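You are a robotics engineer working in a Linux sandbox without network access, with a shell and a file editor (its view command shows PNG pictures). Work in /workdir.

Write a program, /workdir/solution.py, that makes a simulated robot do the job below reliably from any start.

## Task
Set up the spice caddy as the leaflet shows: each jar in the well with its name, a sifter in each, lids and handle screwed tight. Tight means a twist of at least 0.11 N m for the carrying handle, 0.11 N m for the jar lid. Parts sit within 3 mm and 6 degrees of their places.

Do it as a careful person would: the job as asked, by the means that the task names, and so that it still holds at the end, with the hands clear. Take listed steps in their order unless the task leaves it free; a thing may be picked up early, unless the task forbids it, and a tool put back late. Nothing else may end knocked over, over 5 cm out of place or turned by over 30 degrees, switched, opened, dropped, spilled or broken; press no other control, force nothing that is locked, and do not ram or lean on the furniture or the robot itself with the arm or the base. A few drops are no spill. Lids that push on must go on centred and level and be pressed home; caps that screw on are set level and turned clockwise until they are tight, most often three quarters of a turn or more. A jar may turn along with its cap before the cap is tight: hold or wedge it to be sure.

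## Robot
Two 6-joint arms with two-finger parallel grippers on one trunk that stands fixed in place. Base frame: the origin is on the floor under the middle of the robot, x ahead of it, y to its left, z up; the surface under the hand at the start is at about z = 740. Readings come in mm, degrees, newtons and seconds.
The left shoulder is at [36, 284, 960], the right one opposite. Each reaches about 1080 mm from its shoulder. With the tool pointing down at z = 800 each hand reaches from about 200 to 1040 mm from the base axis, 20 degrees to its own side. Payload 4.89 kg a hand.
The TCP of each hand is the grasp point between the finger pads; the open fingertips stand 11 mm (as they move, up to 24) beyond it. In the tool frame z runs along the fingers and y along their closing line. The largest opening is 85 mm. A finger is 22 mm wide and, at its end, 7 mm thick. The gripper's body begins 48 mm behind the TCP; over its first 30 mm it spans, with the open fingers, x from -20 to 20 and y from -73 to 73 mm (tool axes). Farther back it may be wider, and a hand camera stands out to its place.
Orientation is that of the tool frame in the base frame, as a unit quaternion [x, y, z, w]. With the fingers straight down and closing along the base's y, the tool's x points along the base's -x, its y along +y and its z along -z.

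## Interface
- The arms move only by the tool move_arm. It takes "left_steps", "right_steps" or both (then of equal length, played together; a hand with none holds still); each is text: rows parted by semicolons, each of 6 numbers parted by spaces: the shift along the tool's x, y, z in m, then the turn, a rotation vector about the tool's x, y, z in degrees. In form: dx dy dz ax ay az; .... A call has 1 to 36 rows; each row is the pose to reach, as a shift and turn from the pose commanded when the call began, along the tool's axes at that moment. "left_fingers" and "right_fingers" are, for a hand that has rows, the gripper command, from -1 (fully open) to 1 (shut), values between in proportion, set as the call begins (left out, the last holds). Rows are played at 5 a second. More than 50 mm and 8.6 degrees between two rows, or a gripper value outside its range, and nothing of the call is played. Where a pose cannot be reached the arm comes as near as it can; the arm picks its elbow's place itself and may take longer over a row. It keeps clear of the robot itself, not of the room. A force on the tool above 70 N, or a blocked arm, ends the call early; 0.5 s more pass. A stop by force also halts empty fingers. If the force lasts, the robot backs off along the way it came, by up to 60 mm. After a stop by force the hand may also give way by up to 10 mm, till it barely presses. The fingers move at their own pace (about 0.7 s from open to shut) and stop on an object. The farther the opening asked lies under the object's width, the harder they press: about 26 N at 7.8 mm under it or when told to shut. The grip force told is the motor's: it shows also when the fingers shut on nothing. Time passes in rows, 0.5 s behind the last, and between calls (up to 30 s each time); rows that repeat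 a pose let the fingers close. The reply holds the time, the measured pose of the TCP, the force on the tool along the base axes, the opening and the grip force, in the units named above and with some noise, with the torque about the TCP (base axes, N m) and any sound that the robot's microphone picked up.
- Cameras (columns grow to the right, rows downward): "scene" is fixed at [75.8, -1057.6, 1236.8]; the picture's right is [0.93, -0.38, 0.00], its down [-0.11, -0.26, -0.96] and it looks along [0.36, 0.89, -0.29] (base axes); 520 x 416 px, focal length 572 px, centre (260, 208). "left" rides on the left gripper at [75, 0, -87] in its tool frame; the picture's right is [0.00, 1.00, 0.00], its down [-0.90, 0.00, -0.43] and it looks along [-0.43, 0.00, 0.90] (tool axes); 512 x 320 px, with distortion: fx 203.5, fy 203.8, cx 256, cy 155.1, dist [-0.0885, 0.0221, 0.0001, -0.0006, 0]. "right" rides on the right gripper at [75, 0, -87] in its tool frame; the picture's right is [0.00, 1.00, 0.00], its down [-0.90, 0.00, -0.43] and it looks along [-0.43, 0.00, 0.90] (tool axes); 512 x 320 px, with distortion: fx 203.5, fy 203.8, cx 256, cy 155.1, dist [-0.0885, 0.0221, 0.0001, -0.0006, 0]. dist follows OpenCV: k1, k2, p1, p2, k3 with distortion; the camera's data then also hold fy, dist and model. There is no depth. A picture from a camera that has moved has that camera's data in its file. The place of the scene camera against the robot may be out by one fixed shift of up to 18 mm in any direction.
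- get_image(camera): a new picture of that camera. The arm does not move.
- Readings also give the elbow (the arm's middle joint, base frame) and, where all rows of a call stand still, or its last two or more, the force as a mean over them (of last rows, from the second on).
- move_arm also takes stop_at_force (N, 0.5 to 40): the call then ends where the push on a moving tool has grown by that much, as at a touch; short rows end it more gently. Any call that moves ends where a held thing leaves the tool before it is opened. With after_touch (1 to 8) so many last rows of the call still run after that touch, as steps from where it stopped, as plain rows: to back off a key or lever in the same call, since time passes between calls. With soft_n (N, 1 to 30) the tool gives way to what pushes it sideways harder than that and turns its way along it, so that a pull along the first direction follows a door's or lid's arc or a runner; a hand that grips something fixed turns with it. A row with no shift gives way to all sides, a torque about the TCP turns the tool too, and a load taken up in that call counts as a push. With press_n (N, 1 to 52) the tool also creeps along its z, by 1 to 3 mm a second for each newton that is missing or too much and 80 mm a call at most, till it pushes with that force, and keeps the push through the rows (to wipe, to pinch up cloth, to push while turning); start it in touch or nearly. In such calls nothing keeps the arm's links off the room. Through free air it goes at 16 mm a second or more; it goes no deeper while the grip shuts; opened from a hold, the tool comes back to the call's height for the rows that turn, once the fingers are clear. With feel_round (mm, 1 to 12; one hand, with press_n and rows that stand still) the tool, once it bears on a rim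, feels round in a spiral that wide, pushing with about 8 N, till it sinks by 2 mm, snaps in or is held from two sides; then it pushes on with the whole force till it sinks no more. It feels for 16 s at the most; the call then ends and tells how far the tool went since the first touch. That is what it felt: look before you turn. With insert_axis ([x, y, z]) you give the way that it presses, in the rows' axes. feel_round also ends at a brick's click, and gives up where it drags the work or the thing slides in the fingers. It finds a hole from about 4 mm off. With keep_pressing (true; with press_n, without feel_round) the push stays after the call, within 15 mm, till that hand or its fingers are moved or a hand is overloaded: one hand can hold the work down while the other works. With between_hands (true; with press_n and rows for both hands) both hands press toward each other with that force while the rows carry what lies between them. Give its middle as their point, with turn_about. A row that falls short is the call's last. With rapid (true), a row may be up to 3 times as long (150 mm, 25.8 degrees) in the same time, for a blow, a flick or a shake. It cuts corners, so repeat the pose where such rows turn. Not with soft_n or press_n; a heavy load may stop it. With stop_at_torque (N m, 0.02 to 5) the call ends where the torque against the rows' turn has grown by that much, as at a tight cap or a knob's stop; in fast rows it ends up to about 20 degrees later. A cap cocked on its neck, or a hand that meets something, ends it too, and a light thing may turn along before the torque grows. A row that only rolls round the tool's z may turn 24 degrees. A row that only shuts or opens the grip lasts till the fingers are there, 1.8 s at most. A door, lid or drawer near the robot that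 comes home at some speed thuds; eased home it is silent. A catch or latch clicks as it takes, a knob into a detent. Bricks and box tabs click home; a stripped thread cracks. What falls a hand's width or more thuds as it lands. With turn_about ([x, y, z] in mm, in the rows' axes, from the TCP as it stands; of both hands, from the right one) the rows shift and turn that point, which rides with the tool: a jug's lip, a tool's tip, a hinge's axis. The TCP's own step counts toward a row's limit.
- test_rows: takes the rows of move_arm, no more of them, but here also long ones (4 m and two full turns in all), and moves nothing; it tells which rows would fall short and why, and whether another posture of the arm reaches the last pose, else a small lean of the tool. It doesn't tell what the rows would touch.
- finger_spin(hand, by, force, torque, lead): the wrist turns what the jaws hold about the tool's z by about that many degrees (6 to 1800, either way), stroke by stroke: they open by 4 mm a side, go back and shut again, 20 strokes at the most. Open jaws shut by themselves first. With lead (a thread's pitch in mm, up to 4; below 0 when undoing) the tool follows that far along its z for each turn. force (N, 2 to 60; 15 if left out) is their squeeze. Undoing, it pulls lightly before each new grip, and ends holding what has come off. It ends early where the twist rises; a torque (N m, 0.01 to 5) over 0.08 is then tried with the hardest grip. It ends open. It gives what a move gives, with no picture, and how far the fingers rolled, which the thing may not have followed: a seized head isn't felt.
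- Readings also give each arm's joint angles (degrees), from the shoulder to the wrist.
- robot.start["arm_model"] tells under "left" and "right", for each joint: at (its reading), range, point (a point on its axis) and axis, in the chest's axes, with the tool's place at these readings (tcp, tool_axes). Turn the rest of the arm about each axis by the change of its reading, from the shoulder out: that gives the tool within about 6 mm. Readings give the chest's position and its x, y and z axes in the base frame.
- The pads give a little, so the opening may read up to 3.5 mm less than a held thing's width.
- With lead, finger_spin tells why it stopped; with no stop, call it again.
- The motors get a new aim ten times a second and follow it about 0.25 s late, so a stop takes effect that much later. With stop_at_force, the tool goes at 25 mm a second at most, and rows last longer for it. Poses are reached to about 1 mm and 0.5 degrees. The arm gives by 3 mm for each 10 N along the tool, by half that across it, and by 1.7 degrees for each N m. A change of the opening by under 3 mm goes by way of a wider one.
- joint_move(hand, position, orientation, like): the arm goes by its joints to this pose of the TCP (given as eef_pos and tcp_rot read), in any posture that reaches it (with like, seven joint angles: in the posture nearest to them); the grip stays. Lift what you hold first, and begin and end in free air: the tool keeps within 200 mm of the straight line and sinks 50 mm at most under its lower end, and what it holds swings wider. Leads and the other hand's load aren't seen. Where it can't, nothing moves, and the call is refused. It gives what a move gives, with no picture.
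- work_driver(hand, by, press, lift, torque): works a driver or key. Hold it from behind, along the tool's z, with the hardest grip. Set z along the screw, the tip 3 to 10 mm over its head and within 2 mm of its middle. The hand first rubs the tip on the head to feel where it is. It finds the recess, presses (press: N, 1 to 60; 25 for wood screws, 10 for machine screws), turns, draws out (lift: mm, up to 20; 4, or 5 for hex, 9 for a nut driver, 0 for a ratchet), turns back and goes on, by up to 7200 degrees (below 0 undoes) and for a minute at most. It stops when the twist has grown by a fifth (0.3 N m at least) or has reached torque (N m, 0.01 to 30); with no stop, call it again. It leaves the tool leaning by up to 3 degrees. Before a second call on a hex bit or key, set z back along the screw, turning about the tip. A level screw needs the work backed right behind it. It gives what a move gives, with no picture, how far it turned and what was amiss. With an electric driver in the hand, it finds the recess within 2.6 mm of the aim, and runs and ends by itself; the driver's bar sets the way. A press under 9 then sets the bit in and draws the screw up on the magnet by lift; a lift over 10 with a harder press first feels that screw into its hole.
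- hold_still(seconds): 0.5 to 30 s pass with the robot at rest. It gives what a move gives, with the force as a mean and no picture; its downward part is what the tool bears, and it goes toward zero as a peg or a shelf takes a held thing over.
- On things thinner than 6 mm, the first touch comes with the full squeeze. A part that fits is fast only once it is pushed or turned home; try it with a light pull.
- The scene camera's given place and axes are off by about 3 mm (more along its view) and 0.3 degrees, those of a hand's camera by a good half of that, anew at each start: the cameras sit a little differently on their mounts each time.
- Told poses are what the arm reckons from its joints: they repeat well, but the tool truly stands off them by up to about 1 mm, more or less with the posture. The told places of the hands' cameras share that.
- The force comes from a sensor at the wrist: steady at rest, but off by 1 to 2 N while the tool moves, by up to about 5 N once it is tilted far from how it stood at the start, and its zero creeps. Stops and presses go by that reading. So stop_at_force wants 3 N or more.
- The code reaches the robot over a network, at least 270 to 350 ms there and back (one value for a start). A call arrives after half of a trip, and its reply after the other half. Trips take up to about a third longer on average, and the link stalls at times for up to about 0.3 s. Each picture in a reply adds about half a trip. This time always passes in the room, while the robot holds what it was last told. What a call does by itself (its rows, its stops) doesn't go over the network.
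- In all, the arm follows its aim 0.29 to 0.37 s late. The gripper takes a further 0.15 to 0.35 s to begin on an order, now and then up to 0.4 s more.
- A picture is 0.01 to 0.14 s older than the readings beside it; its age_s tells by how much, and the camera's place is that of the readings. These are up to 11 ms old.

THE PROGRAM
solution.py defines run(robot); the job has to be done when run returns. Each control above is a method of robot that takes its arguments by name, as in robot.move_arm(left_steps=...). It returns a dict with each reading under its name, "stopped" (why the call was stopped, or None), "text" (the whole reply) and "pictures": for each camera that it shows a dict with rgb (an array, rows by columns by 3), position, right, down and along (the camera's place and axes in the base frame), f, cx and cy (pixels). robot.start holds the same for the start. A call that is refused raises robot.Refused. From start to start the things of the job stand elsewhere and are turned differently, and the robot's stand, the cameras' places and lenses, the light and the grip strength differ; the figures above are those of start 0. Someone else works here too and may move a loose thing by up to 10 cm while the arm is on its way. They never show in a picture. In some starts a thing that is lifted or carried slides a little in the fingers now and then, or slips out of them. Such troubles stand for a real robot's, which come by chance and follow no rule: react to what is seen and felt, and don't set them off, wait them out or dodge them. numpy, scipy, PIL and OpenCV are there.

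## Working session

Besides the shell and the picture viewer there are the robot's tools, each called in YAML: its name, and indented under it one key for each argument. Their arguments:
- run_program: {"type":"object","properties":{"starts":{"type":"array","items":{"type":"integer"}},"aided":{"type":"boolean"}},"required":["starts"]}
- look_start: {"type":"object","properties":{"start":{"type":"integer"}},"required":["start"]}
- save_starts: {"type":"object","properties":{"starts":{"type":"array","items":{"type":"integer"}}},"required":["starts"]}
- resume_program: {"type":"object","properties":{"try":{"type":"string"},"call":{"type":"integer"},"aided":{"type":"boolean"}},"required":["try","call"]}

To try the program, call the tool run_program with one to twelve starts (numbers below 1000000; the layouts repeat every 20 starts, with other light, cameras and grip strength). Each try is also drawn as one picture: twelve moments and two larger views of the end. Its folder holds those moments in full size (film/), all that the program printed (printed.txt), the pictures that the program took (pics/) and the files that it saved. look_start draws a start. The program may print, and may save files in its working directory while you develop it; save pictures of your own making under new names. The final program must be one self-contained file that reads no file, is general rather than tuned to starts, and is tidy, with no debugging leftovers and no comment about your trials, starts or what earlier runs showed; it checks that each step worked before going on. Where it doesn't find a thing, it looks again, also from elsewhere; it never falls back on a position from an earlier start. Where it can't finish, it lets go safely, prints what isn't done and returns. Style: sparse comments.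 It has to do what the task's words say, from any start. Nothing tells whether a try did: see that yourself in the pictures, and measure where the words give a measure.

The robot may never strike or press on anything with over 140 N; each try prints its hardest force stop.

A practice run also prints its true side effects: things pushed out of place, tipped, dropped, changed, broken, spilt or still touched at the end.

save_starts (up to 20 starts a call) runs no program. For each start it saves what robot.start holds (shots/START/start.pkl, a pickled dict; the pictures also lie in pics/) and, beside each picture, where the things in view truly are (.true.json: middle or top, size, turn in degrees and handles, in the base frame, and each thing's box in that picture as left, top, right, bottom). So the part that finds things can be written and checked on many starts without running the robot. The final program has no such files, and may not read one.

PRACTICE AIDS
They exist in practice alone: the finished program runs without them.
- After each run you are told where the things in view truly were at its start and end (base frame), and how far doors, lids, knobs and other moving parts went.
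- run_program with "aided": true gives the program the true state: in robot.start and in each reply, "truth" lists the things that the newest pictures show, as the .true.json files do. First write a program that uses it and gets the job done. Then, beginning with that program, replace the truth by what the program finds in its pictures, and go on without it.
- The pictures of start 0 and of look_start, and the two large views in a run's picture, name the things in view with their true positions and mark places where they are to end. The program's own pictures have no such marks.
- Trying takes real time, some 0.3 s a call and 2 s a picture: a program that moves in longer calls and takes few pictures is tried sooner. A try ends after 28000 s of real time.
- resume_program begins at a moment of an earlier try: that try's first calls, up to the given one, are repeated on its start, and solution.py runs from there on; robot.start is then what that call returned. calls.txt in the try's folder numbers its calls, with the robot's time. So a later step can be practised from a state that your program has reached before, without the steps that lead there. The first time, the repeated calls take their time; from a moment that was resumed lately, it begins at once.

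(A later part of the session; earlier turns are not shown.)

```bash
cd /workdir; sed -n 960,1480p solution.py
```

```text
                    takers[0].pose = pose


def probes(*solids):
    return np.vstack([solid.surface(max(solid.half[0], 10)) for solid in solids])


CADDY_FLOOR = box((-162, 162), (-40, 40), (-70, -24))
# Ways for a jar to lie with its foot in a well.
COCKED = [pose_of((out, 0, up), turn((0, lean, 0))) for out, up, lean in ((11, 38, 18), (19, 34, 45), (23, 23, 73))]
FAINT, SURE = 0.05, 0.2
FLAT = (5, 5, 0.1, 0.02, 0.02, 10)
SEATED = (1, 1, 1.5, 0.3, 0.3, 1)
LEANING = (5, 5, 1, 5, 5, 10)
WIDE = (6, 6, 5, 4, 3, 3, 2, 2, 1.5, 1.2, 1, 1)
LOOKALIKES = {"bamboo": ("pale", "yellow"), "pale": ("bamboo",), "yellow": ("bamboo",), "dark": ("white", "blue")}
NEUTRAL = ("dark", "white")
# Points within each part, by the colours that a line of sight to them meets. Later sets show only in part.
PROBES = {
    "lid": {NEUTRAL: probes(cylinder(20.5, -11, 11))},
    "sifter": {NEUTRAL: probes(cylinder(15.5, 0, 6.5))},
    "handle": {("bamboo", "pale"): probes(cylinder(14, 49, 71)), NEUTRAL: probes(cylinder(3, -72, 30))},
    **{f"{spice} jar": {(LABELS[spice], CONTENTS[spice], *LOOKALIKES.get(CONTENTS[spice], ())):
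                        probes(box((-19, 19), (-19, 19), (-46, 25))),
                        (LABELS[spice], *LOOKALIKES.get(LABELS[spice], ())): probes(box((-21, 21), (-21, 21), (-10, 12)))} for spice in WELLS},
}


# ---------------------------------------------------------------- arms

ROLL_LIMIT = 168.0
REACH = 805.0
DOWNWARD_STEP = 25.0


@functools.lru_cache(None)
def gripper_skin(width):
    solids = gripper_solids(width) + [box((40, 100), (-23, 23), (-118, -80))]
    return np.vstack([solid.surface(7 if solid.pose[2, 3] > -25 else 14) for solid in solids])


def gap_to(solids, points, radii=0.0):
    """The least distance of points, or of balls about them, from the solids."""
    middle = points.mean(0)
    size = (np.linalg.norm(points - middle, axis=1) + radii).max()
    near = [solid for solid in solids if solid.distance(middle[None])[0] < size + 60]
    return min([(solid.distance(points) - radii).min() for solid in near] + [60.0])


class Hand:
    def __init__(self, robot, name):
        self.robot, self.name, self.side = robot, name, 1 if name == "left" else -1
        self.reply = robot.start
        self.base = np.add(robot.start["chest position"], robot.start["arm_model"][name]["point"][0])
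        self.offset = np.zeros(3)
        self.pose = self.measured()
        self.camera = ()
        self.held, self.grip = None, None
        self.guard = {}

    def reading(self, name):
        return np.asarray(self.reply[f"{self.name}_{name}"], float)

    @property
    def width(self):
        return float(np.clip(self.reading("grip_width"), 0, 85))

    def measured(self):
        return pose_of(self.reading("eef_pos") + self.offset, Rotation.from_quat(self.reading("tcp_rot")).as_matrix())

    def wrist(self, position, pointing):
        """The wrist's middle, the normal of the arm's plane and the axis of the last joint but one."""
        middle = position - 242 * pointing
        out = middle - self.base
        normal = heading(90 + bearing(out) + self.side * np.degrees(np.arcsin(134 / max(np.hypot(*out[:2]), 135))))
        return middle, normal, unit(np.cross(pointing, normal))

    def roll_of(self, pose):
        """The last joint's angle, counterclockwise as seen from behind the tool."""
        axis = self.wrist(pose[:3, 3], pose[:3, 2])[2]
        return np.degrees(np.arctan2(-pose[:3, 1] @ axis, -pose[:3, 0] @ axis))

    def posed(self, position, pointing, roll):
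        x = -turn(-pointing * roll) @ self.wrist(position, pointing)[2]
        return pose_of(position, np.stack([x, np.cross(pointing, x), pointing], 1))

    def stretch(self, pose):
        middle, normal, axis = self.wrist(pose[:3, 3], pose[:3, 2])
        return middle - 100 * axis + 134 * self.side * normal - self.base

    @staticmethod
    def upper_arm(stretch):
        along = np.clip((425 ** 2 - 392 ** 2 + stretch @ stretch) / (2 * np.linalg.norm(stretch)), 0, 425)
        return unit(stretch) * along + unit(UP - unit(stretch) * unit(stretch)[2]) * np.sqrt(425 ** 2 - along ** 2)

    def reaches(self, pose):
        stretch, normal = self.stretch(pose), self.wrist(pose[:3, 3], pose[:3, 2])[1]
        outward, forearm = np.cross(normal, UP), stretch - self.upper_arm(stretch)
        bend = np.arctan2(pose[:3, 2] @ outward, -pose[2, 2]) - np.arctan2(forearm @ outward, -forearm[2])
        return (180 < np.linalg.norm(stretch) < REACH and stretch @ outward > 100 and np.degrees(bend) < 70
                and abs(self.roll_of(pose)) <= ROLL_LIMIT and abs(pose[:3, 2] @ normal) < 0.88)

    def eased(self, pose):
        """The pose, leaning outward if it is too far away."""
        position, pointing = pose[:3, 3], pose[:3, 2]
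        normal = self.wrist(position, pointing)[1]
        leaning = (self.posed(position, turn(-normal * lean) @ pointing, self.roll_of(pose)) for lean in range(0, 40, 3))
        return next((each for each in leaning if np.linalg.norm(self.stretch(each)) < REACH), pose)

    def links(self, pose):
        """Balls that hold the wrist and the forearm: middles and radii."""
        middle, _, axis = self.wrist(pose[:3, 3], pose[:3, 2])
        stretch = self.stretch(pose)
        joints = [middle + 60 * pose[:3, 2], middle, middle - 100 * axis, self.base + stretch,
                  self.base + self.upper_arm(stretch)]
        between = np.vstack([np.linspace(a, b, count)[:-1] for a, b, count in zip(joints, joints[1:], (2, 4, 4, 10))])
        return np.vstack([between, joints[1:]]), np.r_[np.full(len(between), 46.0), 66, 66, 66, 80]

    def skin(self, pose, width):
        return apply(pose, gripper_skin(round(width)))

    def solids(self, pose):
        balls = [Solid(pose_of(middle), (radius,) * 3, True) for middle, radius in zip(*self.links(pose))]
        parts = gripper_solids(round(self.width)) + [box((40, 100), (-23, 23), (-118, -80))]
        return balls + [solid.placed(pose) for solid in parts]

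    def call(self, rows, opening=None, **options):
        """Plays rows of shifts and turns. Tells whether they were stopped."""
        options[f"{self.name}_steps"] = self.text(rows)
        if opening is not None:
            options[f"{self.name}_fingers"] = float(np.clip(1 - opening / 42.5, -1, 1))
        self.reply = self.robot.move_arm(**options)
        return bool(self.reply["stopped"]) or "out of reach" in self.reply["text"]

    @staticmethod
    def text(rows):
        return "; ".join(" ".join(f"{value:.6f}" for value in np.r_[row[:3] / 1000, row[3:]]) for row in rows)

    def line_to(self, start, goal, step=45.0):
        """Poses along a straight line, with the last joint kept inside its range."""
        ends = [np.r_[pose[:3, 3], pose[:3, 2], self.roll_of(pose)] for pose in (start, goal)]
        for count in itertools.count(max(int(np.ceil(np.linalg.norm(ends[1][:3] - ends[0][:3]) / step)), 1)):
            poses = [self.posed(p[:3], unit(p[3:6]), p[6]) for p in np.linspace(*ends, count + 1)]
            if all(np.trace(a[:3, :3].T @ b[:3, :3]) > 1 + 2 * np.cos(np.radians(8.3)) for a, b in zip(poses, poses[1:])):
                return poses[1:]

    def rows_to(self, poses):
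        """Rows for as many of the poses as one call takes."""
        steps = [inverse(self.pose) @ pose for pose in poses[:36]]
        rows = (np.r_[step[:3, 3], turn_vector(step)] for step in steps)
        return list(itertools.takewhile(lambda row: np.linalg.norm(row[3:]) < 165, rows))

    def path(self, goals, step=45.0):
        return [pose for a, b in zip((self.pose, *goals), goals)
                for pose in self.line_to(a, b, min(step, DOWNWARD_STEP) if b[2, 3] < a[2, 3] - 20 else step)]

    def can_follow(self, *goals):
        """Asks the robot whether the arm gets along a way."""
        poses, rows = self.path(goals), [np.zeros(6)]
        for index in np.unique(np.linspace(0, len(poses) - 1, 30).astype(int)):
            step = inverse(self.pose) @ poses[index]
            turns = [turn_vector(step) - full * unit(turn_vector(step)) for full in (0, 360)]
            rows.append(np.r_[step[:3, 3], min(turns, key=lambda vector: np.linalg.norm(vector - rows[-1][3:]))])
        text = self.robot.test_rows(**{f"{self.name}_steps": self.text(rows[1:])})["text"]
        return "fall short" not in text

    def check_held(self):
        if self.held and self.width < 2 * self.held.radius - 8:
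            part, self.held = self.held, None
            part.fell_at = self.pose[:3, 3]
            raise Problem(f"the {part.name} slipped out of the fingers")

    def move(self, *goals, opening=None, settle=0, step=45.0):
        """Goes through free air. Once it has met something there, it goes slowly and stops at a touch."""
        poses = self.path(goals, step)
        poses += poses[-1:] * settle
        while poses:
            rows = self.rows_to(poses)
            stopped = self.call(rows, opening, **self.guard)
            self.pose = self.measured() if stopped else poses[len(rows) - 1]
            poses, opening = poses[len(rows):], None
            if self.reply["stopped"]:
                self.guard = {"stop_at_force": 15}
            self.check_held()
            if stopped:
                raise Problem(f"the {self.name} arm was stopped ({self.reply['stopped'] or 'out of reach'})")

    def feel(self, goal, force=5.0, step=5.0):
        """Goes straight to the goal or until it touches. Returns the way that is left."""
        start = self.pose
        poses = self.line_to(start, goal, max(step, np.linalg.norm(goal[:3, 3] - start[:3, 3]) / 35))
        left = 0.0
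        way = unit(goal[:3, 3] - start[:3, 3])
        if self.call(self.rows_to(poses), stop_at_force=force):
            left = max((goal[:3, 3] - self.measured()[:3, 3]) @ way, 0.01)
        self.pose = shifted(goal, -left * way)
        self.check_held()
        return left

    def roll(self, angle, step=23.0, pitch=0.0, **options):
        """Rolls clockwise about the tool's axis. Returns the angle made and whether it was stopped."""
        count = int(np.ceil(abs(angle) / step))
        rows = np.linspace(0, 1, count + 1)[1:, None] * (0, 0, pitch * angle / 360, 0, 0, angle)
        stopped = self.call(rows, **options)
        if stopped:
            angle = self.roll_of(self.pose) - self.roll_of(self.measured())
        self.pose = self.pose @ pose_of(UP * pitch * angle / 360, turn(UP * angle))
        return angle, stopped

    def set_fingers(self, opening):
        self.call(np.zeros((1, 6)), opening)

    def close_on(self, part, opening):
        self.set_fingers(0)
        if not -4.5 < self.width - 2 * part.radius < 2.5:
            self.set_fingers(opening)
            raise Problem(f"the {part.name} was not gripped squarely")

    def picture(self):
        reply = self.robot.get_image(camera=self.name)
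        return reply["pictures"][self.name]

    def view_of(self, picture):
        view = View(picture, self.width, *self.camera)
        if self.held:
            view.blockers += [solid.placed(view.tool @ self.grip) for solid in self.held.shape.hull]
        return view

    def look(self):
        """Takes a picture at rest, whose camera place also tells the hand's pose."""
        view = self.view_of(self.picture())
        self.pose, self.offset = view.tool, view.tool[:3, 3] - self.reading("eef_pos")
        return view


# ---------------------------------------------------------------- the job

GRIP_DEPTH = {"handle": 28.0, "jar": 29.0, "sifter": 6.0, "lid": 17.0}
# Per kind: the height of its middle over the caddy's top when set down, the way it goes in,
# and by how much it may seem to stop short of that.
SET_HEIGHT = {"handle": 78.5, "jar": 25.0, "sifter": 76.0, "lid": 78.0}
WAY_IN = {"handle": 8.5, "jar": 25.0, "sifter": 6.0, "lid": 17.0}
SLACK = {"handle": 4.5, "jar": 8.0, "sifter": 3.0, "lid": 3.0}
OVERTRAVEL = 13.0
PLAY = {"handle": 1.2, "jar": 0.7, "sifter": 0.7, "lid": 0.6}
AIM_OFFSET, AIM_SPREAD = (-0.5, 0.0), (1.0, 0.5)
PLAINLY_SEEN = {"handle": 0.38, "jar": 0.42, "sifter": 0.1, "lid": 0.52}
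HANDING_OVER, LAST_RESORT = 90.0, 200.0
PITCH = {"handle": 1.0, "lid": 3.0}
THREAD_TURN = {"handle": 1080.0, "lid": 465.0}
TIGHTENING_TORQUE = 0.22
# Stops with the tool upright, where the straight way is not free: the share of that way, and a shift ahead.
DETOURS = ((0, 0), (1, 0), (0.5, 130), (0, 100), (1, 100), (0.5, -130))
SURVEYS = (((480, 310), (640, 310), (800, 310), (800, 100), (640, 100), (480, 100)),
           ((420, 200), (570, 340), (720, 200), (850, 200), (720, 30), (560, 30)))


def backed(pose, distance):
    return shifted(pose, -distance * pose[:3, 2])


def grip_height(part):
    """How far the TCP stands over the middle of a part that is held from above."""
    return part.top - GRIP_DEPTH[part.kind] + tip_depth(2 * part.radius)


def reaches_from_above(hand, part, pose):
    return all(hand.reaches(hand.posed(apply(pose, UP * (grip_height(part) + rise)), -pose[:3, 2], 0)) for rise in (0, 70))


class Job:
    def __init__(self, robot):
        self.robot, self.world = robot, World()
        self.hands = [Hand(robot, name) for name in HANDS]
        self.holder = None
        self.in_work, self.setters = None, self.hands
        self.stand_checked = False

    def other(self, hand):
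        return self.hands[hand is self.hands[0]]

    def nearer_hand(self, place):
        return min(self.hands, key=lambda hand: np.linalg.norm(hand.base - place))

    # ------------------------------------------------------------ getting about

    def rest_pose(self, hand):
        return pose_of((360, 370 * hand.side, 1200), DOWN)

    def park(self, hand):
        if np.linalg.norm(hand.pose[:3, 3] - self.rest_pose(hand)[:3, 3]) > 20:
            self.travel(hand, self.rest_pose(hand))
            hand.pose = hand.measured()

    def engage(self, hand):
        """Parks the other hand, and this one before it if it is in the way."""
        other = self.other(hand)
        if self.route(other, self.rest_pose(other)) is None:
            self.park(hand)
        self.park(other)

    def move_both(self, goals):
        lines = [hand.line_to(hand.pose, goal) for hand, goal in zip(self.hands, goals)]
        count = max(map(len, lines)) + 1
        steps = {f"{hand.name}_steps": hand.text(hand.rows_to((poses + poses[-1:] * count)[:count]))
                 for hand, poses in zip(self.hands, lines)}
        reply = self.robot.move_arm(**steps)
        for hand in self.hands:
            hand.reply = reply
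            hand.pose = hand.measured()
        for hand in self.hands:
            hand.check_held()

    def surroundings(self, hand, but=(), other_at=None):
        """What a hand has to keep clear of: things that it may come close to, and things that it should not."""
        world, other = self.world, self.other(hand)
        ground = [box((-2000, 2000), (-2000, 2000), (0, TABLE_Z)), *world.board.hull()]
        other_at = self.rest_pose(other) if other_at is None else other_at
        return ground, world.hulls(but) + world.leaflet, world.walls[:2] + other.solids(other_at)

    @staticmethod
    def clearance(hand, pose, widths, surroundings, load=np.zeros((0, 3))):
        ground, things, large = surroundings
        skin = np.vstack([hand.skin(pose, width) for width in widths])
        loaded = np.vstack([skin, apply(pose, load)])
        return min(4 * gap_to(ground, skin), gap_to(things, loaded), gap_to(large, loaded[::3]) - 10,
                   gap_to(ground + things + large, *hand.links(pose)))

    def route(self, hand, goal, opening=None):
        """A way up, across and down, high enough to pass over every loose thing wherever it may stand."""
        world, start, goal = self.world, hand.pose, hand.eased(goal)
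        load = apply(hand.grip, hand.held.shape.skin) if hand.held else np.zeros((0, 3))
        widths = [max(hand.width, opening or 0)]
        surroundings = self.surroundings(hand, other_at=self.other(hand).pose)
        wanted = min([self.clearance(hand, pose, widths, surroundings, load) - 2 for pose in (start, goal)] + [25])
        lowest, options = min(start[2, 3], goal[2, 3]), []
        if np.linalg.norm((goal - start)[:2, 3]) > 40:
            tallest = max([2 * part.top for part in world.parts if part.seat is None and part is not hand.held] + [50])
            below = max(-(np.vstack([load, gripper_skin(0)]) @ pose[2, :3]).min() for pose in (start, goal))
            lowest = max(lowest, BOARD_Z + tallest + 20 + below)
        for detour, rise in [*(([], rise) for rise in range(0, 300, 20)), *itertools.product(zip(DETOURS), range(0, 300, 70))]:
            a, b = (hand.eased(shifted(pose, UP * max(lowest + rise - pose[2, 3], 0))) for pose in (start, goal))
            via = [hand.posed((a + along * (b - a))[:3, 3] + (ahead, 0, 0), -UP, hand.roll_of(b if along > 0.5 else a))
                   for along, ahead in detour]
            if not all(map(hand.reaches, via)):
                continue
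            clear = min(self.clearance(hand, pose, widths, surroundings, load)
                        for ends in zip([a, *via], [*via, b]) for pose in hand.line_to(*ends, 30))
            options.append((clear, [a] * int(a[2, 3] > start[2, 3] + 1) + via + [b] * int(b[2, 3] > goal[2, 3] + 1) + [goal]))
            if clear >= wanted:
                break
        clear, stops = max(options, key=first)
        return stops if clear >= min(wanted, 6) else None

    def can_get_to(self, hand, approach, goal, opening=None):
        stops = self.route(hand, approach, opening)
        return stops is not None and hand.can_follow(*stops, backed(goal, -4))

    def travel(self, hand, goal, opening=None):
        stops = self.route(hand, goal, opening)
        if stops is None:
            raise Problem(f"the {hand.name} hand has no free way")
        hand.move(*stops, opening=opening, settle=2)

    # ------------------------------------------------------------ looking

    def survey(self, route):
        """Looks over the whole table with both cameras."""
        pictures = []
        for number, (x, y) in enumerate(route):
            goals = [hand.eased(pose_of((x, y - 440 * i, 1070), turn((0, 10 * (x < 700), 0)) @ DOWN))
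                     for i, hand in enumerate(self.hands)]
            if number == 0 and self.world.limits is None:
                self.move_both([shifted(hand.pose, UP * max(1070 - hand.pose[2, 3], 0)) for hand in self.hands])
            elif number == 0:
                for hand in self.hands:
                    self.engage(hand)
            self.move_both(goals)
            pictures.append([hand.picture() for hand in self.hands])
        views = []
        for hand, own in zip(self.hands, zip(*pictures)):
            hand.camera = hand.camera or calibrate(own)
            views += [hand.view_of(picture) for picture in own]
        return views

    def find(self, wanted):
        """Surveys the table. Tells whether any of the wanted things was seen."""
        world = self.world
        for route in SURVEYS:
            views = self.survey(route)
            if world.limits is None:
                world.find_furniture(views)
            world.find_board(views)
            for part in world.parts:
                if part.seat is None:
                    part.pose = None
            if world.find_caddy(views):
                world.find_parts(views, but=[hand.held for hand in self.hands])
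                if any(thing.pose is not None for thing in wanted):
                    return True
        if world.caddy.pose is None:
            raise Problem("the caddy was not found")
        return False

    def find_part(self, choices):
        """Finds one of the parts: on the table, or else at the caddy, on the side table or against some other thing."""
        if self.find(choices):
            return
        world, searched = self.world, []
        loose = [thing.centre for thing in world.known(but=[world.caddy]) if thing.seat is None]
        aside = grid((450, 740), [world.limits[0, 1] - 90], [TABLE_Z]) if choices[0].is_disc else []
        for place in [*apply(world.caddy.pose, grid((-80, 80), [0], [0])), *aside, *loose]:
            if all(np.linalg.norm(place - earlier) > 100 for earlier in searched):
                searched.append(place)
                if self.inspect(choices[0], place):
                    return
        raise Problem(f"the {choices[0].name} was not found")

    def look(self, hand):
        view = hand.look()
        self.world.forget_moved(view)
        return view

    def look_about(self, hand, place):
        """Three views of a place's neighbourhood."""
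        views = []
        for dx, dy in ((-60, 0), (20, 70), (20, -70)):
            spot = np.clip(place[:2] + (dx, dy), (400, self.world.limits[0, 1]), (860, self.world.limits[1, 1] - 230))
            spots = np.linspace(spot, (500, 300 * hand.side), 40)
            poses = (hand.eased(pose_of((*spot, 1100 if hand.held else 1030), DOWN)) for spot in spots)
            self.travel(hand, next(filter(hand.reaches, poses)), None if hand.held else 85)
            views.append(hand.look())
        return views

    def inspect(self, part, place):
        """Looks closely for a part near a place; it may also have dropped into a seat. Tells whether it was found."""
        world, hand = self.world, self.nearer_hand(place)
        self.engage(hand)
        views = self.look_about(hand, place)
        if np.linalg.norm((place - world.caddy.centre)[:2]) < 190 and (world.track_caddy(*views) or world.find_caddy(views)):
            for jar in world.jars:
                seat = self.seat_for(part, jar)
                vacant = all(other.kind != part.kind for other in world.stack_at(seat[0, 3]))
                if vacant and sum(self.sits(part, seat, view, PLAINLY_SEEN[part.kind]) for view in views) >= 2:
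                    part.pose, part.seat = world.caddy.pose @ seat, seat if part.spice in (None, jar.spice) else None
                    return True
        world.locate(part, views, place)
        return part.pose is not None

    # ------------------------------------------------------------ picking up

    @staticmethod
    def grips(part, pose):
        """Poses of the tool from which a part that lies so may be taken, each with a cost."""
        tip, tilt = tip_depth(2 * part.radius), angle_between(pose[:3, 2], UP)
        top = pose_of(UP * grip_height(part), DOWN)
        around = range(0, 360, 90 if part.kind == "jar" else 15)
        level = bearing(np.cross(UP, pose[:3, 2]) @ pose[:3, :3])
        level -= wrap(level, 90) * (part.kind == "jar")
        spots = {"jar": (2, -30), "handle": (60,), "lid": (0,), "sifter": (3,)}[part.kind]
        depths = {"jar": (10, 7), "handle": (15, 9)}.get(part.kind, (11,) if 60 <= tilt < 120 else (7, 3, 1.5))
        leans = (25,) if tilt < 8 else (15, 0, -25) if tilt < 60 else (45, 35, 55, 0, -25, -45) if tilt <= 172 else (45, 35, 55, 0)
        lowest = apply(pose, part.shape.skin)[:, 2].min() + 1.5
        found = [(pose @ pose_of(rotation=turn(UP * angle)) @ top, 0) for angle in around if tilt < 8]
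        for hinge, flip in itertools.product([level] if 8 <= tilt <= 172 else around, (-90, 90)):
            spin = turn(UP * (hinge + flip))
            if 8 <= tilt < 60:
                found += [(pose @ pose_of(rotation=turn(UP * off) @ spin) @ top, abs(off) / 5)
                          for off in (0, -20, 20, -45, 45, 90) if off % 90 == 0 or part.kind != "jar"]
            for lean, height in itertools.product(leans, spots):
                if height != spots[0] and tilt - lean < 80:
                    continue
                spot = apply(pose, UP * height)
                rotation = pose[:3, :3] @ turn(heading(hinge) * (lean - tilt)) @ spin @ DOWN
                corner = rotation @ (np.clip(-20 * rotation[2, 0], -11, 11), 0, tip)
                cost = 25 + abs(lean - 45) / 5 + 80 * (tilt - lean > 60) - 10 * rotation[2, 0] + (spots[0] - height) / 2
                cost += LAST_RESORT * (tilt < 8) + 70 * (tilt - lean > 150)
                # The pads' lowest corner comes that deep under the spot.
                found += [(pose_of(spot - UP * depth - corner, rotation), cost - depth / 2)
                          for depth in {min(spot[2] - lowest, depth) for depth in depths}]
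        return found

    def grip_options(self, hand, part, pose):
        """The grips for which there is room: cost, tool pose and opening."""
        width, surroundings, options = 2 * part.radius, self.surroundings(hand, but=[part]), []
        for goal, cost in self.grips(part, pose):
            if options and cost > LAST_RESORT or not (hand.reaches(goal) and hand.reaches(backed(goal, 45))):
                continue
            cost += abs(hand.roll_of(goal)) / 25 + max(-hand.side * (pose[1, 3] - self.world.caddy.centre[1]), 0) / 8
            for spare in (26, 12):
                clear = self.clearance(hand, goal, (width, width + spare), surroundings)
                if clear > 1:
                    clear = min(clear, *(self.clearance(hand, backed(goal, d), [width + spare], surroundings) for d in (40, 80)))
                if clear > 1:
                    options.append((cost - 2 * min(clear, 18) - spare, goal, width + spare))
                if clear > 11:
                    break
        return options

    def plan_pick(self, part):
        """The best hand, tool pose and opening for a part; after failures, others."""
        options = sorted(((cost + HANDING_OVER * (part.tilt < 60 and hand not in self.setters), goal, opening, hand)
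                          for hand in self.hands for cost, goal, opening in self.grip_options(hand, part, part.pose)), key=first)
        skipped = 2 * max(part.failures - 1, 0) % max(len(options), 1)
        for _, goal, opening, hand in (options[skipped:] + options[:skipped])[:40]:
            self.engage(hand)
            if self.can_get_to(hand, backed(goal, 50 + GRIP_DEPTH[part.kind]), goal, opening):
                return hand, goal, opening
        if part is self.in_work:
            self.make_room(part)
        raise Problem(f"the {part.name} could not be reached")

    def make_room(self, part):
        """Puts the nearest loose neighbour of the part aside, or else pushes the part into the open."""
        world, skin = self.world, apply(part.pose, part.shape.skin)
        neighbours = [(gap_to(other.hull(), skin), other) for other in world.known(but=[world.caddy, part]) if other.seat is None]
        gap, neighbour = min(neighbours, key=first, default=(np.inf, None))
        if gap < 55 and part.failures < 4:
            self.put_aside(self.pick(neighbour))
        elif part.failures and gap_to(world.hulls(but=[part]) + world.leaflet + world.walls[:2], skin) < 40:
            self.push_free(part)
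```

```bash
cd /workdir; sed -n 1480,1800p solution.py
```

```text
            self.push_free(part)

    def ways_out(self, part, body):
        """Level shifts that give the points of a part more room, the best first."""
        world = self.world
        things, found = world.hulls(but=[part]) + world.leaflet + world.walls, []
        barriers = things + world.board.hull()
        for way in (heading(angle) * distance for angle in range(0, 360, 15) for distance in (45, 70)):
            room = gap_to(things, body + way)
            if room > gap_to(things, body) + 12 and all(
                    gap_to([solid], np.vstack([body + way * along for along in (0.25, 0.5, 0.75, 1)]))
                    > min(gap_to([solid], body), 0) - 3 for solid in barriers):
                found.append((np.linalg.norm(way) / 5 - min(room, 40), way))
        return list(map(second, sorted(found, key=first)))

    def pushes(self, part):
        """Pushes of the part's thick end for which the shut fingers have room: hand, start pose and shift."""
        spot, skin = apply(part.pose, UP * 60 * (part.kind == "handle")), apply(part.pose, part.shape.skin)
        body = skin[np.linalg.norm(skin - spot, axis=1) < 30] if part.kind == "handle" else skin
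        spot[2] = min(spot[2], body[:, 2].min() + 14)
        for way, lean, roll, hand in itertools.product(self.ways_out(part, body), (0, 30), (0, 90, 180, 270), self.hands):
            rotation = turn(UP * bearing(way)) @ turn((0, -lean, 0)) @ turn(UP * roll) @ DOWN
            in_line = body[np.abs((body - spot) @ unit(np.cross(UP, way))) < 14]
            tip = spot + unit(way) * (((in_line - spot) @ unit(way)).min() - 17)
            start, surroundings = pose_of(tip - rotation[:, 2] * tip_depth(0), rotation), self.surroundings(hand, but=[part])
            poses = [backed(start, 90), backed(start, 45), start, shifted(start, way / 2), shifted(start, way)]
            if gap_to(part.hull(), hand.skin(start, 0)) > 2 and all(
                    hand.reaches(pose) and self.clearance(hand, pose, [0], surroundings) > 1 for pose in poses):
                yield hand, start, way

    def push_free(self, part):
        for hand, start, way in itertools.islice(self.pushes(part), 12):
            self.engage(hand)
            if self.can_get_to(hand, backed(start, 90), start):
                self.travel(hand, backed(start, 90), 0)
                if not hand.feel(start):
                    hand.feel(shifted(start, way), 6.0, 3.0)
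                    part.pose = shifted(part.pose, (hand.pose - start)[:3, 3])
                    hand.move(start, step=10)
                hand.move(backed(start, 90), step=20)
                return

    def pick(self, part):
        world = self.world
        for _ in range(6):
            hand, planned, opening = self.plan_pick(part)
            self.engage(hand)
            self.travel(hand, backed(planned, 50 + GRIP_DEPTH[part.kind]), opening)
            view = hand.look()
            if not world.track(part, [view]):
                if not self.inspect(part, part.centre) or part.seat is not None:
                    raise Problem(f"the {part.name} is not where it was")
                continue
            goal = min(map(first, self.grips(part, part.pose)), key=lambda pose: mismatch(pose, planned))
            if mismatch(goal, planned) < 12 and not world.proves_upside_down(part, view):
                break
        else:
            raise Problem(f"the {part.name} does not stay in one place")
        hand.move(backed(goal, 16 + GRIP_DEPTH[part.kind]))
        if hand.feel(goal, 6.0) > 2.5:
            raise Problem(f"the fingers met something on the way to the {part.name}")
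        hand.close_on(part, opening)
        hand.held, hand.grip, part.pose = part, self.squared(inverse(hand.pose) @ part.pose), None
        hand.move(shifted(hand.pose, UP * 5), hand.eased(shifted(backed(hand.pose, 15), UP * 30)), step=20)
        return hand

    @staticmethod
    def squared(grip):
        """The pose in which the closing fingers leave a part: in their middle and square to them."""
        axis = unit(grip[:3, 2] * (1, 0, 1))
        return pose_of(grip[:3, 3] * (1, 0, 1), np.stack([np.cross((0, 1, 0), axis), (0, 1, 0), axis], 1))

    def measure_grip(self, hand, view):
        """Fits the held part's pose between the fingers, where it may have slid. Tells whether that worked."""
        part, bare, expected, axes = hand.held, copy.copy(view), view.tool @ hand.grip, view.tool[:3, :3]
        bare.blockers = view.blockers[:-len(part.shape.hull)]
        from_above = angle_between(hand.grip[:3, 2], -UP) < 22
        if part.kind == "sifter" and from_above:
            found = [(*fit_holes(shifted(expected, -slide * UP), bare), slide) for slide in (0, 2, 4)]
            pose, darkness, _ = min(found, key=lambda each: np.linalg.norm((each[0] - expected)[:2, 3]) + 0.4 * each[2])
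            if darkness < 0.6:
                starts = [pose_of(expected[:3, 3], turn(axes[:, 1] * swing) @ expected[:3, :3]) for swing in range(-24, 25, 6)]
                pose, darkness = max((fit_holes(start, bare, 8) for start in starts), key=second)
            seen = darkness > 0.35
        else:
            kept = fit(part.shape, expected, [bare], (2, 0.2, 0.5, 0.2, 3 if part.top > 20 else 0.3, 0.2), axes=axes)
            starts = [shifted(view.tool @ pose_of(rotation=turn((0, swing, 0))) @ hand.grip, -slide * UP)
                      for slide in (-3, 0, 3, 6, 9) for swing in ((0,) if part.kind == "handle" else (0, -5, 5))]
            moved = max((fit(part.shape, start, [bare], (3, 0.2, 3, 0.2, 4, 0.2), axes=axes) for start in starts), key=second)
            pose, agree, _ = moved if moved[1] > kept[1] + 0.04 else kept
            seen = agree > 0.25
            if part.kind == "handle" and from_above:
                pose, contrast = fit_collar(pose, bare)
                seen = seen and contrast > 0.1
        if seen:
            hand.grip = inverse(view.tool) @ pose
        return seen

    # ------------------------------------------------------------ putting down

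    def release(self, hand, spare=12):
        part, hand.held = hand.held, None
        part.pose = hand.pose @ hand.grip
        hand.set_fingers(2 * part.radius + spare)

    def free_place(self, hand, tilt):
        """A pose with that tilt in which the held part can be put on the table, and taken up again."""
        world, part, surroundings = self.world, hand.held, self.surroundings(hand)
        spots = grid(np.arange(420, 860, 20), np.arange(world.limits[0, 1] + 150, world.limits[1, 1] - 200, 20), [BOARD_Z + 15])
        room = np.min([solid.distance(spots) for solid in surroundings[1]], 0)
        cost = np.linalg.norm((spots - hand.pose[:3, 3])[:, :2], axis=1) - 5 * np.minimum(room, 95)
        cost += 1000 * np.array([not self.is_handy(part, pose_of(spot + UP * 70)) for spot in spots])
        usable = (room > 55) & (np.abs(world.past_board(spots) - 10) > 55)
        swing = np.degrees(np.arctan2(hand.grip[0, 2], -hand.grip[2, 2]))
        rotation = DOWN @ turn((0, swing - np.copysign(tilt, swing), 0)) @ hand.grip[:3, :3]
        load, options = apply(hand.grip, part.shape.skin), []
        for spot in spots[usable][np.argsort(cost[usable])][:240:3]:
            for spin in (turn(UP * angle) for angle in range(0, 360, 20)):
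                place = pose_of(world.settled(part, spin @ rotation, spot[None])[0], spin @ rotation)
                goal = place @ inverse(hand.grip)
                if goal[2, 2] < -0.4 and hand.reaches(goal) and hand.reaches(shifted(backed(goal, 70), UP * 100)):
                    clear = self.clearance(hand, shifted(goal, UP * 8), [2 * part.radius + 24], surroundings, load)
                    again = [0] if clear < 8 or tilt % 180 == 0 else map(first, self.grip_options(hand, part, place))
                    if clear >= 8 and min(again, default=np.inf) < 15:
                        options.append((mismatch(goal, hand.pose) / 20 - min(clear, 25), place))
            if len(options) > 8:
                break
        goals = ((place, place @ inverse(hand.grip)) for _, place in sorted(options, key=first))
        return next((place for place, goal in goals if self.can_get_to(hand, shifted(goal, UP * 35), goal)), None)

    def put_aside(self, hand):
        """Stands the held part upright on a free spot; if the grip does not allow that, lays it on its side."""
        part = hand.held
        hand.move(hand.pose, settle=1)
        self.measure_grip(hand, self.look(hand))
        places = (self.free_place(hand, tilt) for tilt in {"sifter": (0, 80, 92, 180), "lid": (0, 90, 180)}.get(part.kind, (0, 90)))
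        place = next((place for place in places if place is not None), None)
        if place is None:
            raise Problem(f"there is no free spot for the {part.name}")
        self.travel(hand, shifted(place @ inverse(hand.grip), UP * 35))
        measured = self.measure_grip(hand, self.look(hand))
        goal = place @ inverse(hand.grip)
        hand.move(shifted(goal, UP * (16 if measured else 34)))
        hand.feel(shifted(goal, UP * -5), 4.0, 2.5)
        self.release(hand, 24)
        part.pose = place
        hand.move(backed(hand.pose, 70), step=25)

    @staticmethod
    def seat_for(part, jar):
        if part.kind == "handle":
            return pose_of(UP * SET_HEIGHT["handle"])
        return pose_of((WELLS[jar.spice], 0, SET_HEIGHT[part.kind]))

    def plan_place(self, hand, seat):
        """The seat, turned so that the hand is clear there and its camera sees the caddy."""
        world, part = self.world, hand.held
        surroundings, options = self.surroundings(hand, world.stack_at(seat[0, 3])), []
        for angle in range(0, 360, 90 if part.kind == "jar" else 10):
            spun = seat @ pose_of(rotation=turn(UP * angle))
            goal = world.caddy.pose @ spun @ inverse(hand.grip)
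            if hand.reaches(goal) and hand.reaches(backed(goal, 60)):
                clear = min(self.clearance(hand, backed(goal, d), [2 * part.radius + 12], surroundings)
                            for d in (12 * (part.kind == "jar"), 20, 40, 70))
                towards_camera = goal[:3, 0] @ world.caddy.pose[:3, :3]
                blind = abs(towards_camera[0]) + 2 * max(-towards_camera[0] * np.sign(seat[0, 3]), 0)
                options.append((abs(hand.roll_of(goal)) / 40 + 6 * blind - 3 * min(clear, 12), clear, spun))
        if not options or min(options, key=first)[1] < 1:
            raise Problem(f"the place of the {part.name} cannot be reached")
        return min(options, key=first)[2]

    def find_caddy_again(self, hand):
        if not self.world.find_caddy(self.look_about(hand, self.world.caddy.centre)):
            if not self.find([self.world.caddy]):
                raise Problem("the caddy was not found")
            self.engage(hand)

    def hover(self, hand, plan, opening=None):
        """Brings the hand to a pose that is planned from the caddy's, and measures the caddy from there."""
        world = self.world
        for _ in range(4):
            goal, before = plan(), world.caddy.pose
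            self.travel(hand, goal, opening)
            view = self.look(hand)
            if not world.track_caddy(view):
                self.find_caddy_again(hand)
            elif mismatch(world.caddy.pose, before) < 12:
                return view
        raise Problem("the caddy could not be measured")

    def sits(self, part, seat, view, least_agreement=0.3):
        """Whether the view shows a part at its seat."""
        caddy = self.world.caddy
        expected = caddy.pose @ seat
        if part.kind == "sifter":
            pose, agree = fit_holes(expected, view)
        else:
            others = self.world.hulls(but=[part, *self.world.stack_at(seat[0, 3])])
            pose, agree, _ = fit(part.shape, expected, [view], SEATED, others, caddy.pose[:3, :3])
        return agree > least_agreement and np.linalg.norm((pose - expected)[:3, 3]) < (4 if agree > 0.3 else 2.5)

    def check_vacant(self, part, seat, view):
        """A sifter or lid that went astray may have dropped into this very seat."""
        twins = [other for other in self.world.parts if other.name == part.name and other is not part]
        strays = [twin for twin in twins if twin.seat is None and (twin.failures or twin.pose is None)]
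        if strays and self.sits(part, seat, view, max(PLAINLY_SEEN[part.kind], 0.25)):
            stray = max(strays, key=lambda other: other.pose is None)
            stray.pose, stray.seat = self.world.caddy.pose @ seat, seat
            raise Problem(f"a {part.name} sits there already")

    def aim_at_sifter(self, seat, view):
        """Shifts a lid's seat to the sifter as it is seen, since a jar has play in its well."""
        world = self.world
        sifter = next(part for part in world.stack_at(seat[0, 3]) if part.kind == "sifter")
        pose, darkness = fit_holes(sifter.pose, view)
        if darkness < 0.17:
            sifter.seat = sifter.pose = None
            raise Problem("a jar has lost its sifter")
        return shifted(seat, (pose[:3, 3] - sifter.centre) @ world.caddy.pose[:3, :3])

    def touch_down(self, hand, aim, seat):
        """Lowers the held part until it touches. Returns how far it stays over its seat."""
        world, resting = self.world, self.world.caddy.pose
        short = hand.feel(shifted(aim, -OVERTRAVEL * world.caddy.axis), 4.0, 3.0) - OVERTRAVEL
        # A caddy that rests on the board's edge tips under the touch.
        if short < SLACK[hand.held.kind] and world.caddy.tilt > 1.2 and world.track_caddy(hand.look()):
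            short += max(((resting - world.caddy.pose) @ seat)[2, 3] - 1, 0)
            world.set_caddy(resting)
        return short

    def has_caught(self, hand, seat):
        """Lifts the held lid a little. Tells whether the jar comes along."""
        world, stack = self.world, self.world.stack_at(seat[0, 3])
        jar, axis = stack[0], world.caddy.axis
        hand.move(shifted(hand.pose, 16 * axis), settle=2, step=8)
        view, others = hand.look(), world.hulls(but=stack)
        stays, follows = (fit(jar.shape, shifted(jar.pose, rise * axis), [view], SEATED, others)[1] for rise in (0, 15))
        return follows > stays + 0.08

    def lower_into(self, hand, seat):
        """Tries the likeliest spots for the held part, one after another. Tells whether it went in."""
        kind, axis = hand.held.kind, self.world.caddy.axis
        goal, above = self.world.caddy.pose @ seat @ inverse(hand.grip), axis * (WAY_IN[kind] + 6)
        offsets = grid(np.arange(-4.4, 3.5, 0.2), np.arange(-2.6, 2.7, 0.2), [0])
        belief = (1 + np.square((offsets[:, :2] - AIM_OFFSET) / AIM_SPREAD).sum(1) / 4) ** -3
        apart = np.linalg.norm(offsets[:, None] - offsets, axis=2)
        enters = 1 / (1 + (apart / PLAY[kind]) ** 6)
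        way = shifted(goal, above + 14 * axis)
        for _ in range(12):
            best = (enters @ belief).argmax()
            aim = goal @ pose_of(offsets[best])
            hand.move(way, shifted(aim, above), settle=1, step=25)
            short, way = self.touch_down(hand, aim, seat), shifted(aim, above)
            if 1 - OVERTRAVEL < short < SLACK[kind]:
                return True
            if kind == "lid" and self.has_caught(hand, seat):
                hand.feel(shifted(hand.pose, -19 * axis), 4.0, 3.0)
                return True
            if short < 0:
                break
            belief *= 1 - 0.98 * enters[best]
            if kind == "lid":
                passes_sifter = 1 / (1 + (apart[best] / 1.6) ** 6)
                belief *= 0.2 + (passes_sifter if short < 11 else 1 - passes_sifter)
        hand.move(shifted(way, 20 * axis), step=20)
        return False

    def insert(self, hand, jar):
        world, part = self.world, hand.held
        lookout = UP * (WAY_IN[part.kind] + {"handle": 25, "jar": 25, "sifter": 45, "lid": 78}[part.kind])

        def above_seat():
            return world.caddy.pose @ shifted(self.plan_place(hand, self.seat_for(part, jar)), lookout) @ inverse(hand.grip)

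        for _ in range(2):
            view = self.hover(hand, above_seat)
            if not self.measure_grip(hand, view) or angle_between(hand.grip[:3, 2], -UP) > 7:
                raise Problem(f"the {part.name} does not sit well in the fingers")
            seat = self.plan_place(hand, self.seat_for(part, jar))
            self.check_vacant(part, seat, view)
            if part.kind == "lid":
                seat = self.aim_at_sifter(seat, view)
            if self.lower_into(hand, seat):
                break
        else:
            raise Problem(f"the {part.name} does not go in")
        self.release(hand)
        part.seat = seat
        hand.move(hand.eased(shifted(hand.pose, world.caddy.axis * (GRIP_DEPTH[part.kind] + 50))), settle=2, step=30)
        view = hand.look()
        world.track_caddy(view)
        if not self.sits(part, seat, view):
            part.seat = None
            raise Problem(f"the {part.name} does not sit in its place")

    def fit_in(self, choices, jar=None):
        """Takes one of the parts to its place. If need be, it is first stood up or brought within the other hand's reach."""
        for _ in range(7):
            loose = [part for part in choices if part.seat is None]
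            if all(part.pose is None for part in loose):
                return self.find_part(loose)
            seat = self.world.caddy.pose @ self.seat_for(loose[0], jar)
            self.setters = [hand for hand in self.hands if reaches_from_above(hand, loose[0], seat)] or self.hands
            if self.in_work not in loose or self.in_work.pose is None:
                self.in_work = min((part for part in loose if part.pose is not None), key=self.awkwardness)
            hand = self.pick(self.in_work)
            if hand in self.setters and angle_between(hand.grip[:3, 2], -UP) < 5:
                return self.insert(hand, jar)
            self.put_aside(hand)
        raise Problem(f"the {self.in_work.name} does not stay upright")

    def is_handy(self, part, pose):
        """Whether a hand that reaches the part's seat could take it from above."""
        return any(reaches_from_above(hand, part, pose) for hand in self.setters)

    def awkwardness(self, part):
        room = gap_to(self.world.hulls(but=[part]), apply(part.pose, part.shape.skin))
        handy = self.is_handy(part, pose_of(part.centre))
        return part.tilt / 10 - min(room, 30) - 15 * handy + part.failures * 20 - 500 * self.world.over_caddy(part.centre)

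    # ------------------------------------------------------------ screwing
```

```bash
cd /workdir; sed -n 1800,2050p solution.py
```

```text
    # ------------------------------------------------------------ screwing

    @staticmethod
    def turning_pose(hand, part, roll):
        return hand.posed(part.centre + part.axis * grip_height(part), -part.axis, roll)

    def free_rolls(self, hand, part, surroundings):
        """The widest span of the last joint in which the hand is clear at a seated part."""
        rolls = np.arange(-165, 166, 5)
        poses = [self.turning_pose(hand, part, roll) for roll in rolls]
        free = [hand.reaches(pose) and self.clearance(hand, pose, [2 * part.radius + 10], surroundings) > 3 for pose in poses]
        spans = [[roll for roll, _ in run] for is_free, run in itertools.groupby(zip(rolls, free), key=second) if is_free]
        outward = part.centre - self.world.caddy.centre
        return max(spans, default=[], key=lambda span: len(span) + 4 * (
            self.turning_pose(hand, part, np.mean(span))[:2, 0] @ outward[:2] > 0))

    def plan_hold(self, parts):
        """The hand that turns the parts, and a pose in which the other presses on the caddy's far end."""
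        world, options = self.world, []
        for turner in self.hands:
            holder = self.other(turner)
            poses = [self.turning_pose(turner, part, 0) for part in parts]
            if not all(turner.reaches(pose) for pose in poses):
                continue
            sweep = [cylinder(80, -180, 0), cylinder(105, -200, -75)]
            busy = [solid.placed(pose) for pose in poses for solid in sweep]
            busy += [solid for pose in poses for d in (0, 80) for solid in turner.solids(backed(pose, d))]
            for end in (-1, 1):
                if any(part.seat[0, 3] * end > 20 for part in parts):
                    continue
                stack = world.stack_at(126 * end)
                spot = (126 * end, 0, max(thing.seat[2, 3] + thing.top for thing in stack)) if stack else (155 * end, 0, 0)
                spot = apply(world.caddy.pose, spot)
                ground, things, _ = self.surroundings(holder, but=[world.caddy, *stack])
                for angle, lean in itertools.product(range(0, 360, 30), (25, 40)):
                    rotation = turn(UP * angle) @ turn((0, lean, 0)) @ DOWN
                    pose = pose_of(spot - rotation @ (-8, 0, tip_depth(0) - 0.5), rotation)
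                    if holder.reaches(pose) and holder.reaches(shifted(pose, UP * 150)):
                        clear = self.clearance(holder, pose, [0], (ground, things, world.walls[:2] + busy))
                        options.append((abs(holder.roll_of(pose)) / 30 + lean / 10 - min(clear, 35), clear, turner, pose))
        if not options or min(options, key=first)[1] < 0:
            raise Problem("the caddy cannot be held")
        return min(options, key=first)[2:]

    def hold_caddy(self, parts):
        """Presses the caddy down with one hand. Returns the other."""
        caddy = self.world.caddy
        turner, pose = self.plan_hold(parts)
        holder, relative = self.other(turner), inverse(caddy.pose) @ pose
        self.engage(holder)
        self.hover(holder, lambda: shifted(caddy.pose @ relative, UP * 50), 0)
        pose = caddy.pose @ relative
        holder.move(shifted(pose, UP * 8), settle=1, step=25)
        self.holder = holder
        if not holder.feel(shifted(pose, UP * -16), 6.0, 3.0):
            raise Problem("the caddy was not felt under the fingers")
        holder.call(np.zeros((6, 6)), press_n=15, keep_pressing=True, insert_axis=[float(v) for v in -holder.pose[2, :3]])
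        return turner

    def let_go_of_caddy(self):
        holder, self.holder = self.holder, None
        if holder:
            turner = self.other(holder)
            if self.route(turner, self.rest_pose(turner)):
                self.park(turner)
            holder.pose = holder.measured()
            holder.move(shifted(holder.pose, UP * 16), step=3)
            holder.move(backed(shifted(holder.pose, UP * 20), 40))

    def stroke(self, hand, part, span, angle, **options):
        """Grips a seated part, turns it by up to that angle and lets go. Tells whether the twist stopped it."""
        opening = 2 * part.radius + 10
        angle = float(np.clip(angle, span[0] - span[-1], span[-1] - span[0]))
        roll = hand.roll_of(hand.pose)
        back = roll - np.clip(roll, span[0] + max(angle, 0), span[-1] + min(angle, 0))
        if abs(back) > 1:
            hand.roll(back)
        hand.close_on(part, opening)
        angle, stopped = hand.roll(angle, pitch=PITCH[part.kind], **options)
        part.turned += angle
        hand.set_fingers(opening)
        return stopped

    def reach_round(self, hand, part, roll, opening):
        """Brings the open fingers down round a seated part."""
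        self.hover(hand, lambda: backed(self.turning_pose(hand, part, roll), GRIP_DEPTH[part.kind] + 45), opening)
        goal = self.turning_pose(hand, part, roll)
        hand.move(backed(goal, GRIP_DEPTH[part.kind] + 5))
        if hand.feel(goal, 6.0) > 2.5:
            raise Problem(f"the fingers met something beside the {part.name}")

    def screw(self, hand, part):
        """Turns fast along most of the thread, then slowly until the twist is reached twice at one angle."""
        world, full = self.world, THREAD_TURN[part.kind]

        def free_span():
            span = self.free_rolls(hand, part, self.surroundings(hand, world.stack_at(part.seat[0, 3]), self.other(hand).pose))
            if len(span) < 6:
                raise Problem(f"there is no room to turn the {part.name}")
            return span

        span = free_span()
        across = [roll for roll in span if abs(self.turning_pose(hand, part, roll)[:3, 0] @ world.caddy.pose[:3, 1]) > 0.95]
        entry = min(across, key=abs) if across else np.mean(span)
        self.reach_round(hand, part, entry, 2 * part.radius + 10)
        span = free_span()
        stopped, stops = False, [-np.inf]
        while not stopped and part.turned < full - 35:
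            stopped = self.stroke(hand, part, span, full - 30 - part.turned, step=16, stop_at_torque=0.13)
        while part.turned < full + 200 and (len(stops) < 2 or stops[-1] - stops[-2] > 15):
            if self.stroke(hand, part, span, 50 if len(stops) < 2 else 24, step=1.5, stop_at_torque=TIGHTENING_TORQUE):
                stops.append(part.turned)
        part.tight = full - 150 < part.turned < full + 200
        while not part.tight and part.turned > -60:
            self.stroke(hand, part, span, -70 - part.turned, step=16)
        part.seat[2, 3] = SET_HEIGHT[part.kind] - part.tight * PITCH[part.kind] * full / 360
        if abs(entry - hand.roll_of(hand.pose)) > 1:
            hand.roll(hand.roll_of(hand.pose) - entry)
        hand.move(hand.eased(backed(hand.pose, GRIP_DEPTH[part.kind] + 45)), settle=2, step=30)
        view = hand.look()
        world.track_caddy(view)
        if not part.tight:
            part.seat, part.turned = None, 0.0
            raise Problem(f"the {part.name} did not run down its thread")

    def tighten(self, parts):
        turner = self.hold_caddy(parts)
        for part in parts:
            self.in_work = part
            self.screw(turner, part)
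        self.let_go_of_caddy()

    def steady_caddy(self):
        """Lifts the caddy a little way by its handle if it stands where it could tip over."""
        self.stand_checked = True
        world, handle, place = self.world, self.world.handle, self.world.steady_place()
        if place is None:
            return
        hand, opening = self.nearer_hand(handle.centre), 2 * handle.radius + 16
        roll = max(range(-90, 91, 10), key=lambda roll: abs(self.turning_pose(hand, handle, roll)[:3, 0] @ place[:3, 1]))
        self.engage(hand)
        self.reach_round(hand, handle, roll, opening)
        hand.close_on(handle, opening)
        goal = place @ inverse(world.caddy.pose) @ hand.pose
        try:
            hand.move(shifted(hand.pose, UP * 18), shifted(goal, UP * 18), step=8)
            hand.feel(shifted(goal, UP * -2), 6.0, 3.0)
            world.set_caddy(place)
        finally:
            hand.set_fingers(opening)
        self.hover(hand, lambda: backed(self.turning_pose(hand, handle, roll), GRIP_DEPTH["handle"] + 45))

    # ------------------------------------------------------------ the steps

    def recover(self):
        """Brings the hands clear and empty after a step went wrong."""
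        for hand in self.hands:
            if hand is not self.holder and hand.pose[2, 3] < 1000:
                hand.pose = hand.measured()
                ways = [hand.eased(backed(shifted(hand.pose, UP * rise), 50 - rise)) for rise in (0, 25, 50)]
                ways.append(shifted(hand.pose, 60 * unit((self.rest_pose(hand) - hand.pose)[:3, 3])))
                hand.move(next(filter(hand.can_follow, ways), ways[-1]), step=20)
        self.let_go_of_caddy()
        for hand in self.hands:
            if hand.held:
                self.put_aside(hand)

    def look_again(self):
        """Finds out what became of the part in work. After several failures it is left to a new survey."""
        part, self.in_work = self.in_work, None
        if part and not part.turned:
            place, part.fell_at = part.fell_at if part.pose is None else part.centre, None
            part.seat, part.failures = None, part.failures + 1
            if place is None or part.failures % 3 == 0:
                part.pose = None
            else:
                self.inspect(part, place)

    def open_steps(self):
        """What is still to do, in the leaflet's order: words, method and its arguments."""
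        world = self.world

        def on(jar, kind):
            return [part for part in world.stack_at(WELLS[jar.spice]) if part.kind == kind]

        if world.handle.seat is None:
            yield "set the handle on its stud", self.fit_in, [world.handle]
        if not world.handle.tight:
            yield "tighten the handle", self.tighten, [world.handle]
        if world.handle.tight and not self.stand_checked:
            yield "stand the caddy firmly", self.steady_caddy
        inner_first = sorted(world.jars, key=lambda jar: abs(WELLS[jar.spice]))
        for jar in inner_first:
            if jar.seat is None:
                yield f"put the {jar.name} in its well", self.fit_in, [jar], jar
        for jar in inner_first:
            if not on(jar, "sifter"):
                yield f"put a sifter in the {jar.name}", self.fit_in, world.sifters, jar
        for pair in (world.jars[1::-1], world.jars[2:]):
            for jar in pair:
                if not on(jar, "lid"):
                    yield f"set a lid on the {jar.name}", self.fit_in, world.lids, jar
            for jar in pair:
                if not any(lid.tight for lid in on(jar, "lid")):
                    loose = [lid for each in pair for lid in on(each, "lid") if not lid.tight]
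                    yield f"tighten the lid of the {jar.name}", self.tighten, loose

    def work(self):
        setbacks, upset = collections.Counter(), False
        while step := next(self.open_steps(), None):
            words, method, *arguments = step
            try:
                if upset:
                    self.recover()
                    self.look_again()
                    upset = False
                    continue
                method(*arguments)
                self.in_work = None
                for hand in self.hands:
                    hand.guard = {}
            except (Problem, self.robot.Refused) as problem:
                print(f"Setback: {problem}.")
                upset = True
                setbacks[words] += 1
                if setbacks[words] >= 10:
                    return

    def set_down_here(self, hand):
        """Lets go of a part for which no better spot was found, on whatever is under it."""
        if hand.held:
            hand.feel(shifted(hand.pose, UP * (TABLE_Z - hand.pose[2, 3])))
            self.release(hand)
            hand.move(backed(hand.pose, 70), step=25)

    def withdraw(self):
        for method, *arguments in ((self.recover,), *itertools.product((self.set_down_here, self.engage), self.hands)):
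            try:
                method(*arguments)
            except (Problem, self.robot.Refused) as problem:
                print(f"Setback: {problem}.")


def run(robot):
    job = Job(robot)
    job.work()
    job.withdraw()
    left = [step[0] for step in job.open_steps()]
    print(f"Not done: {'; '.join(left)}." if left else "The spice caddy is set up.")
```

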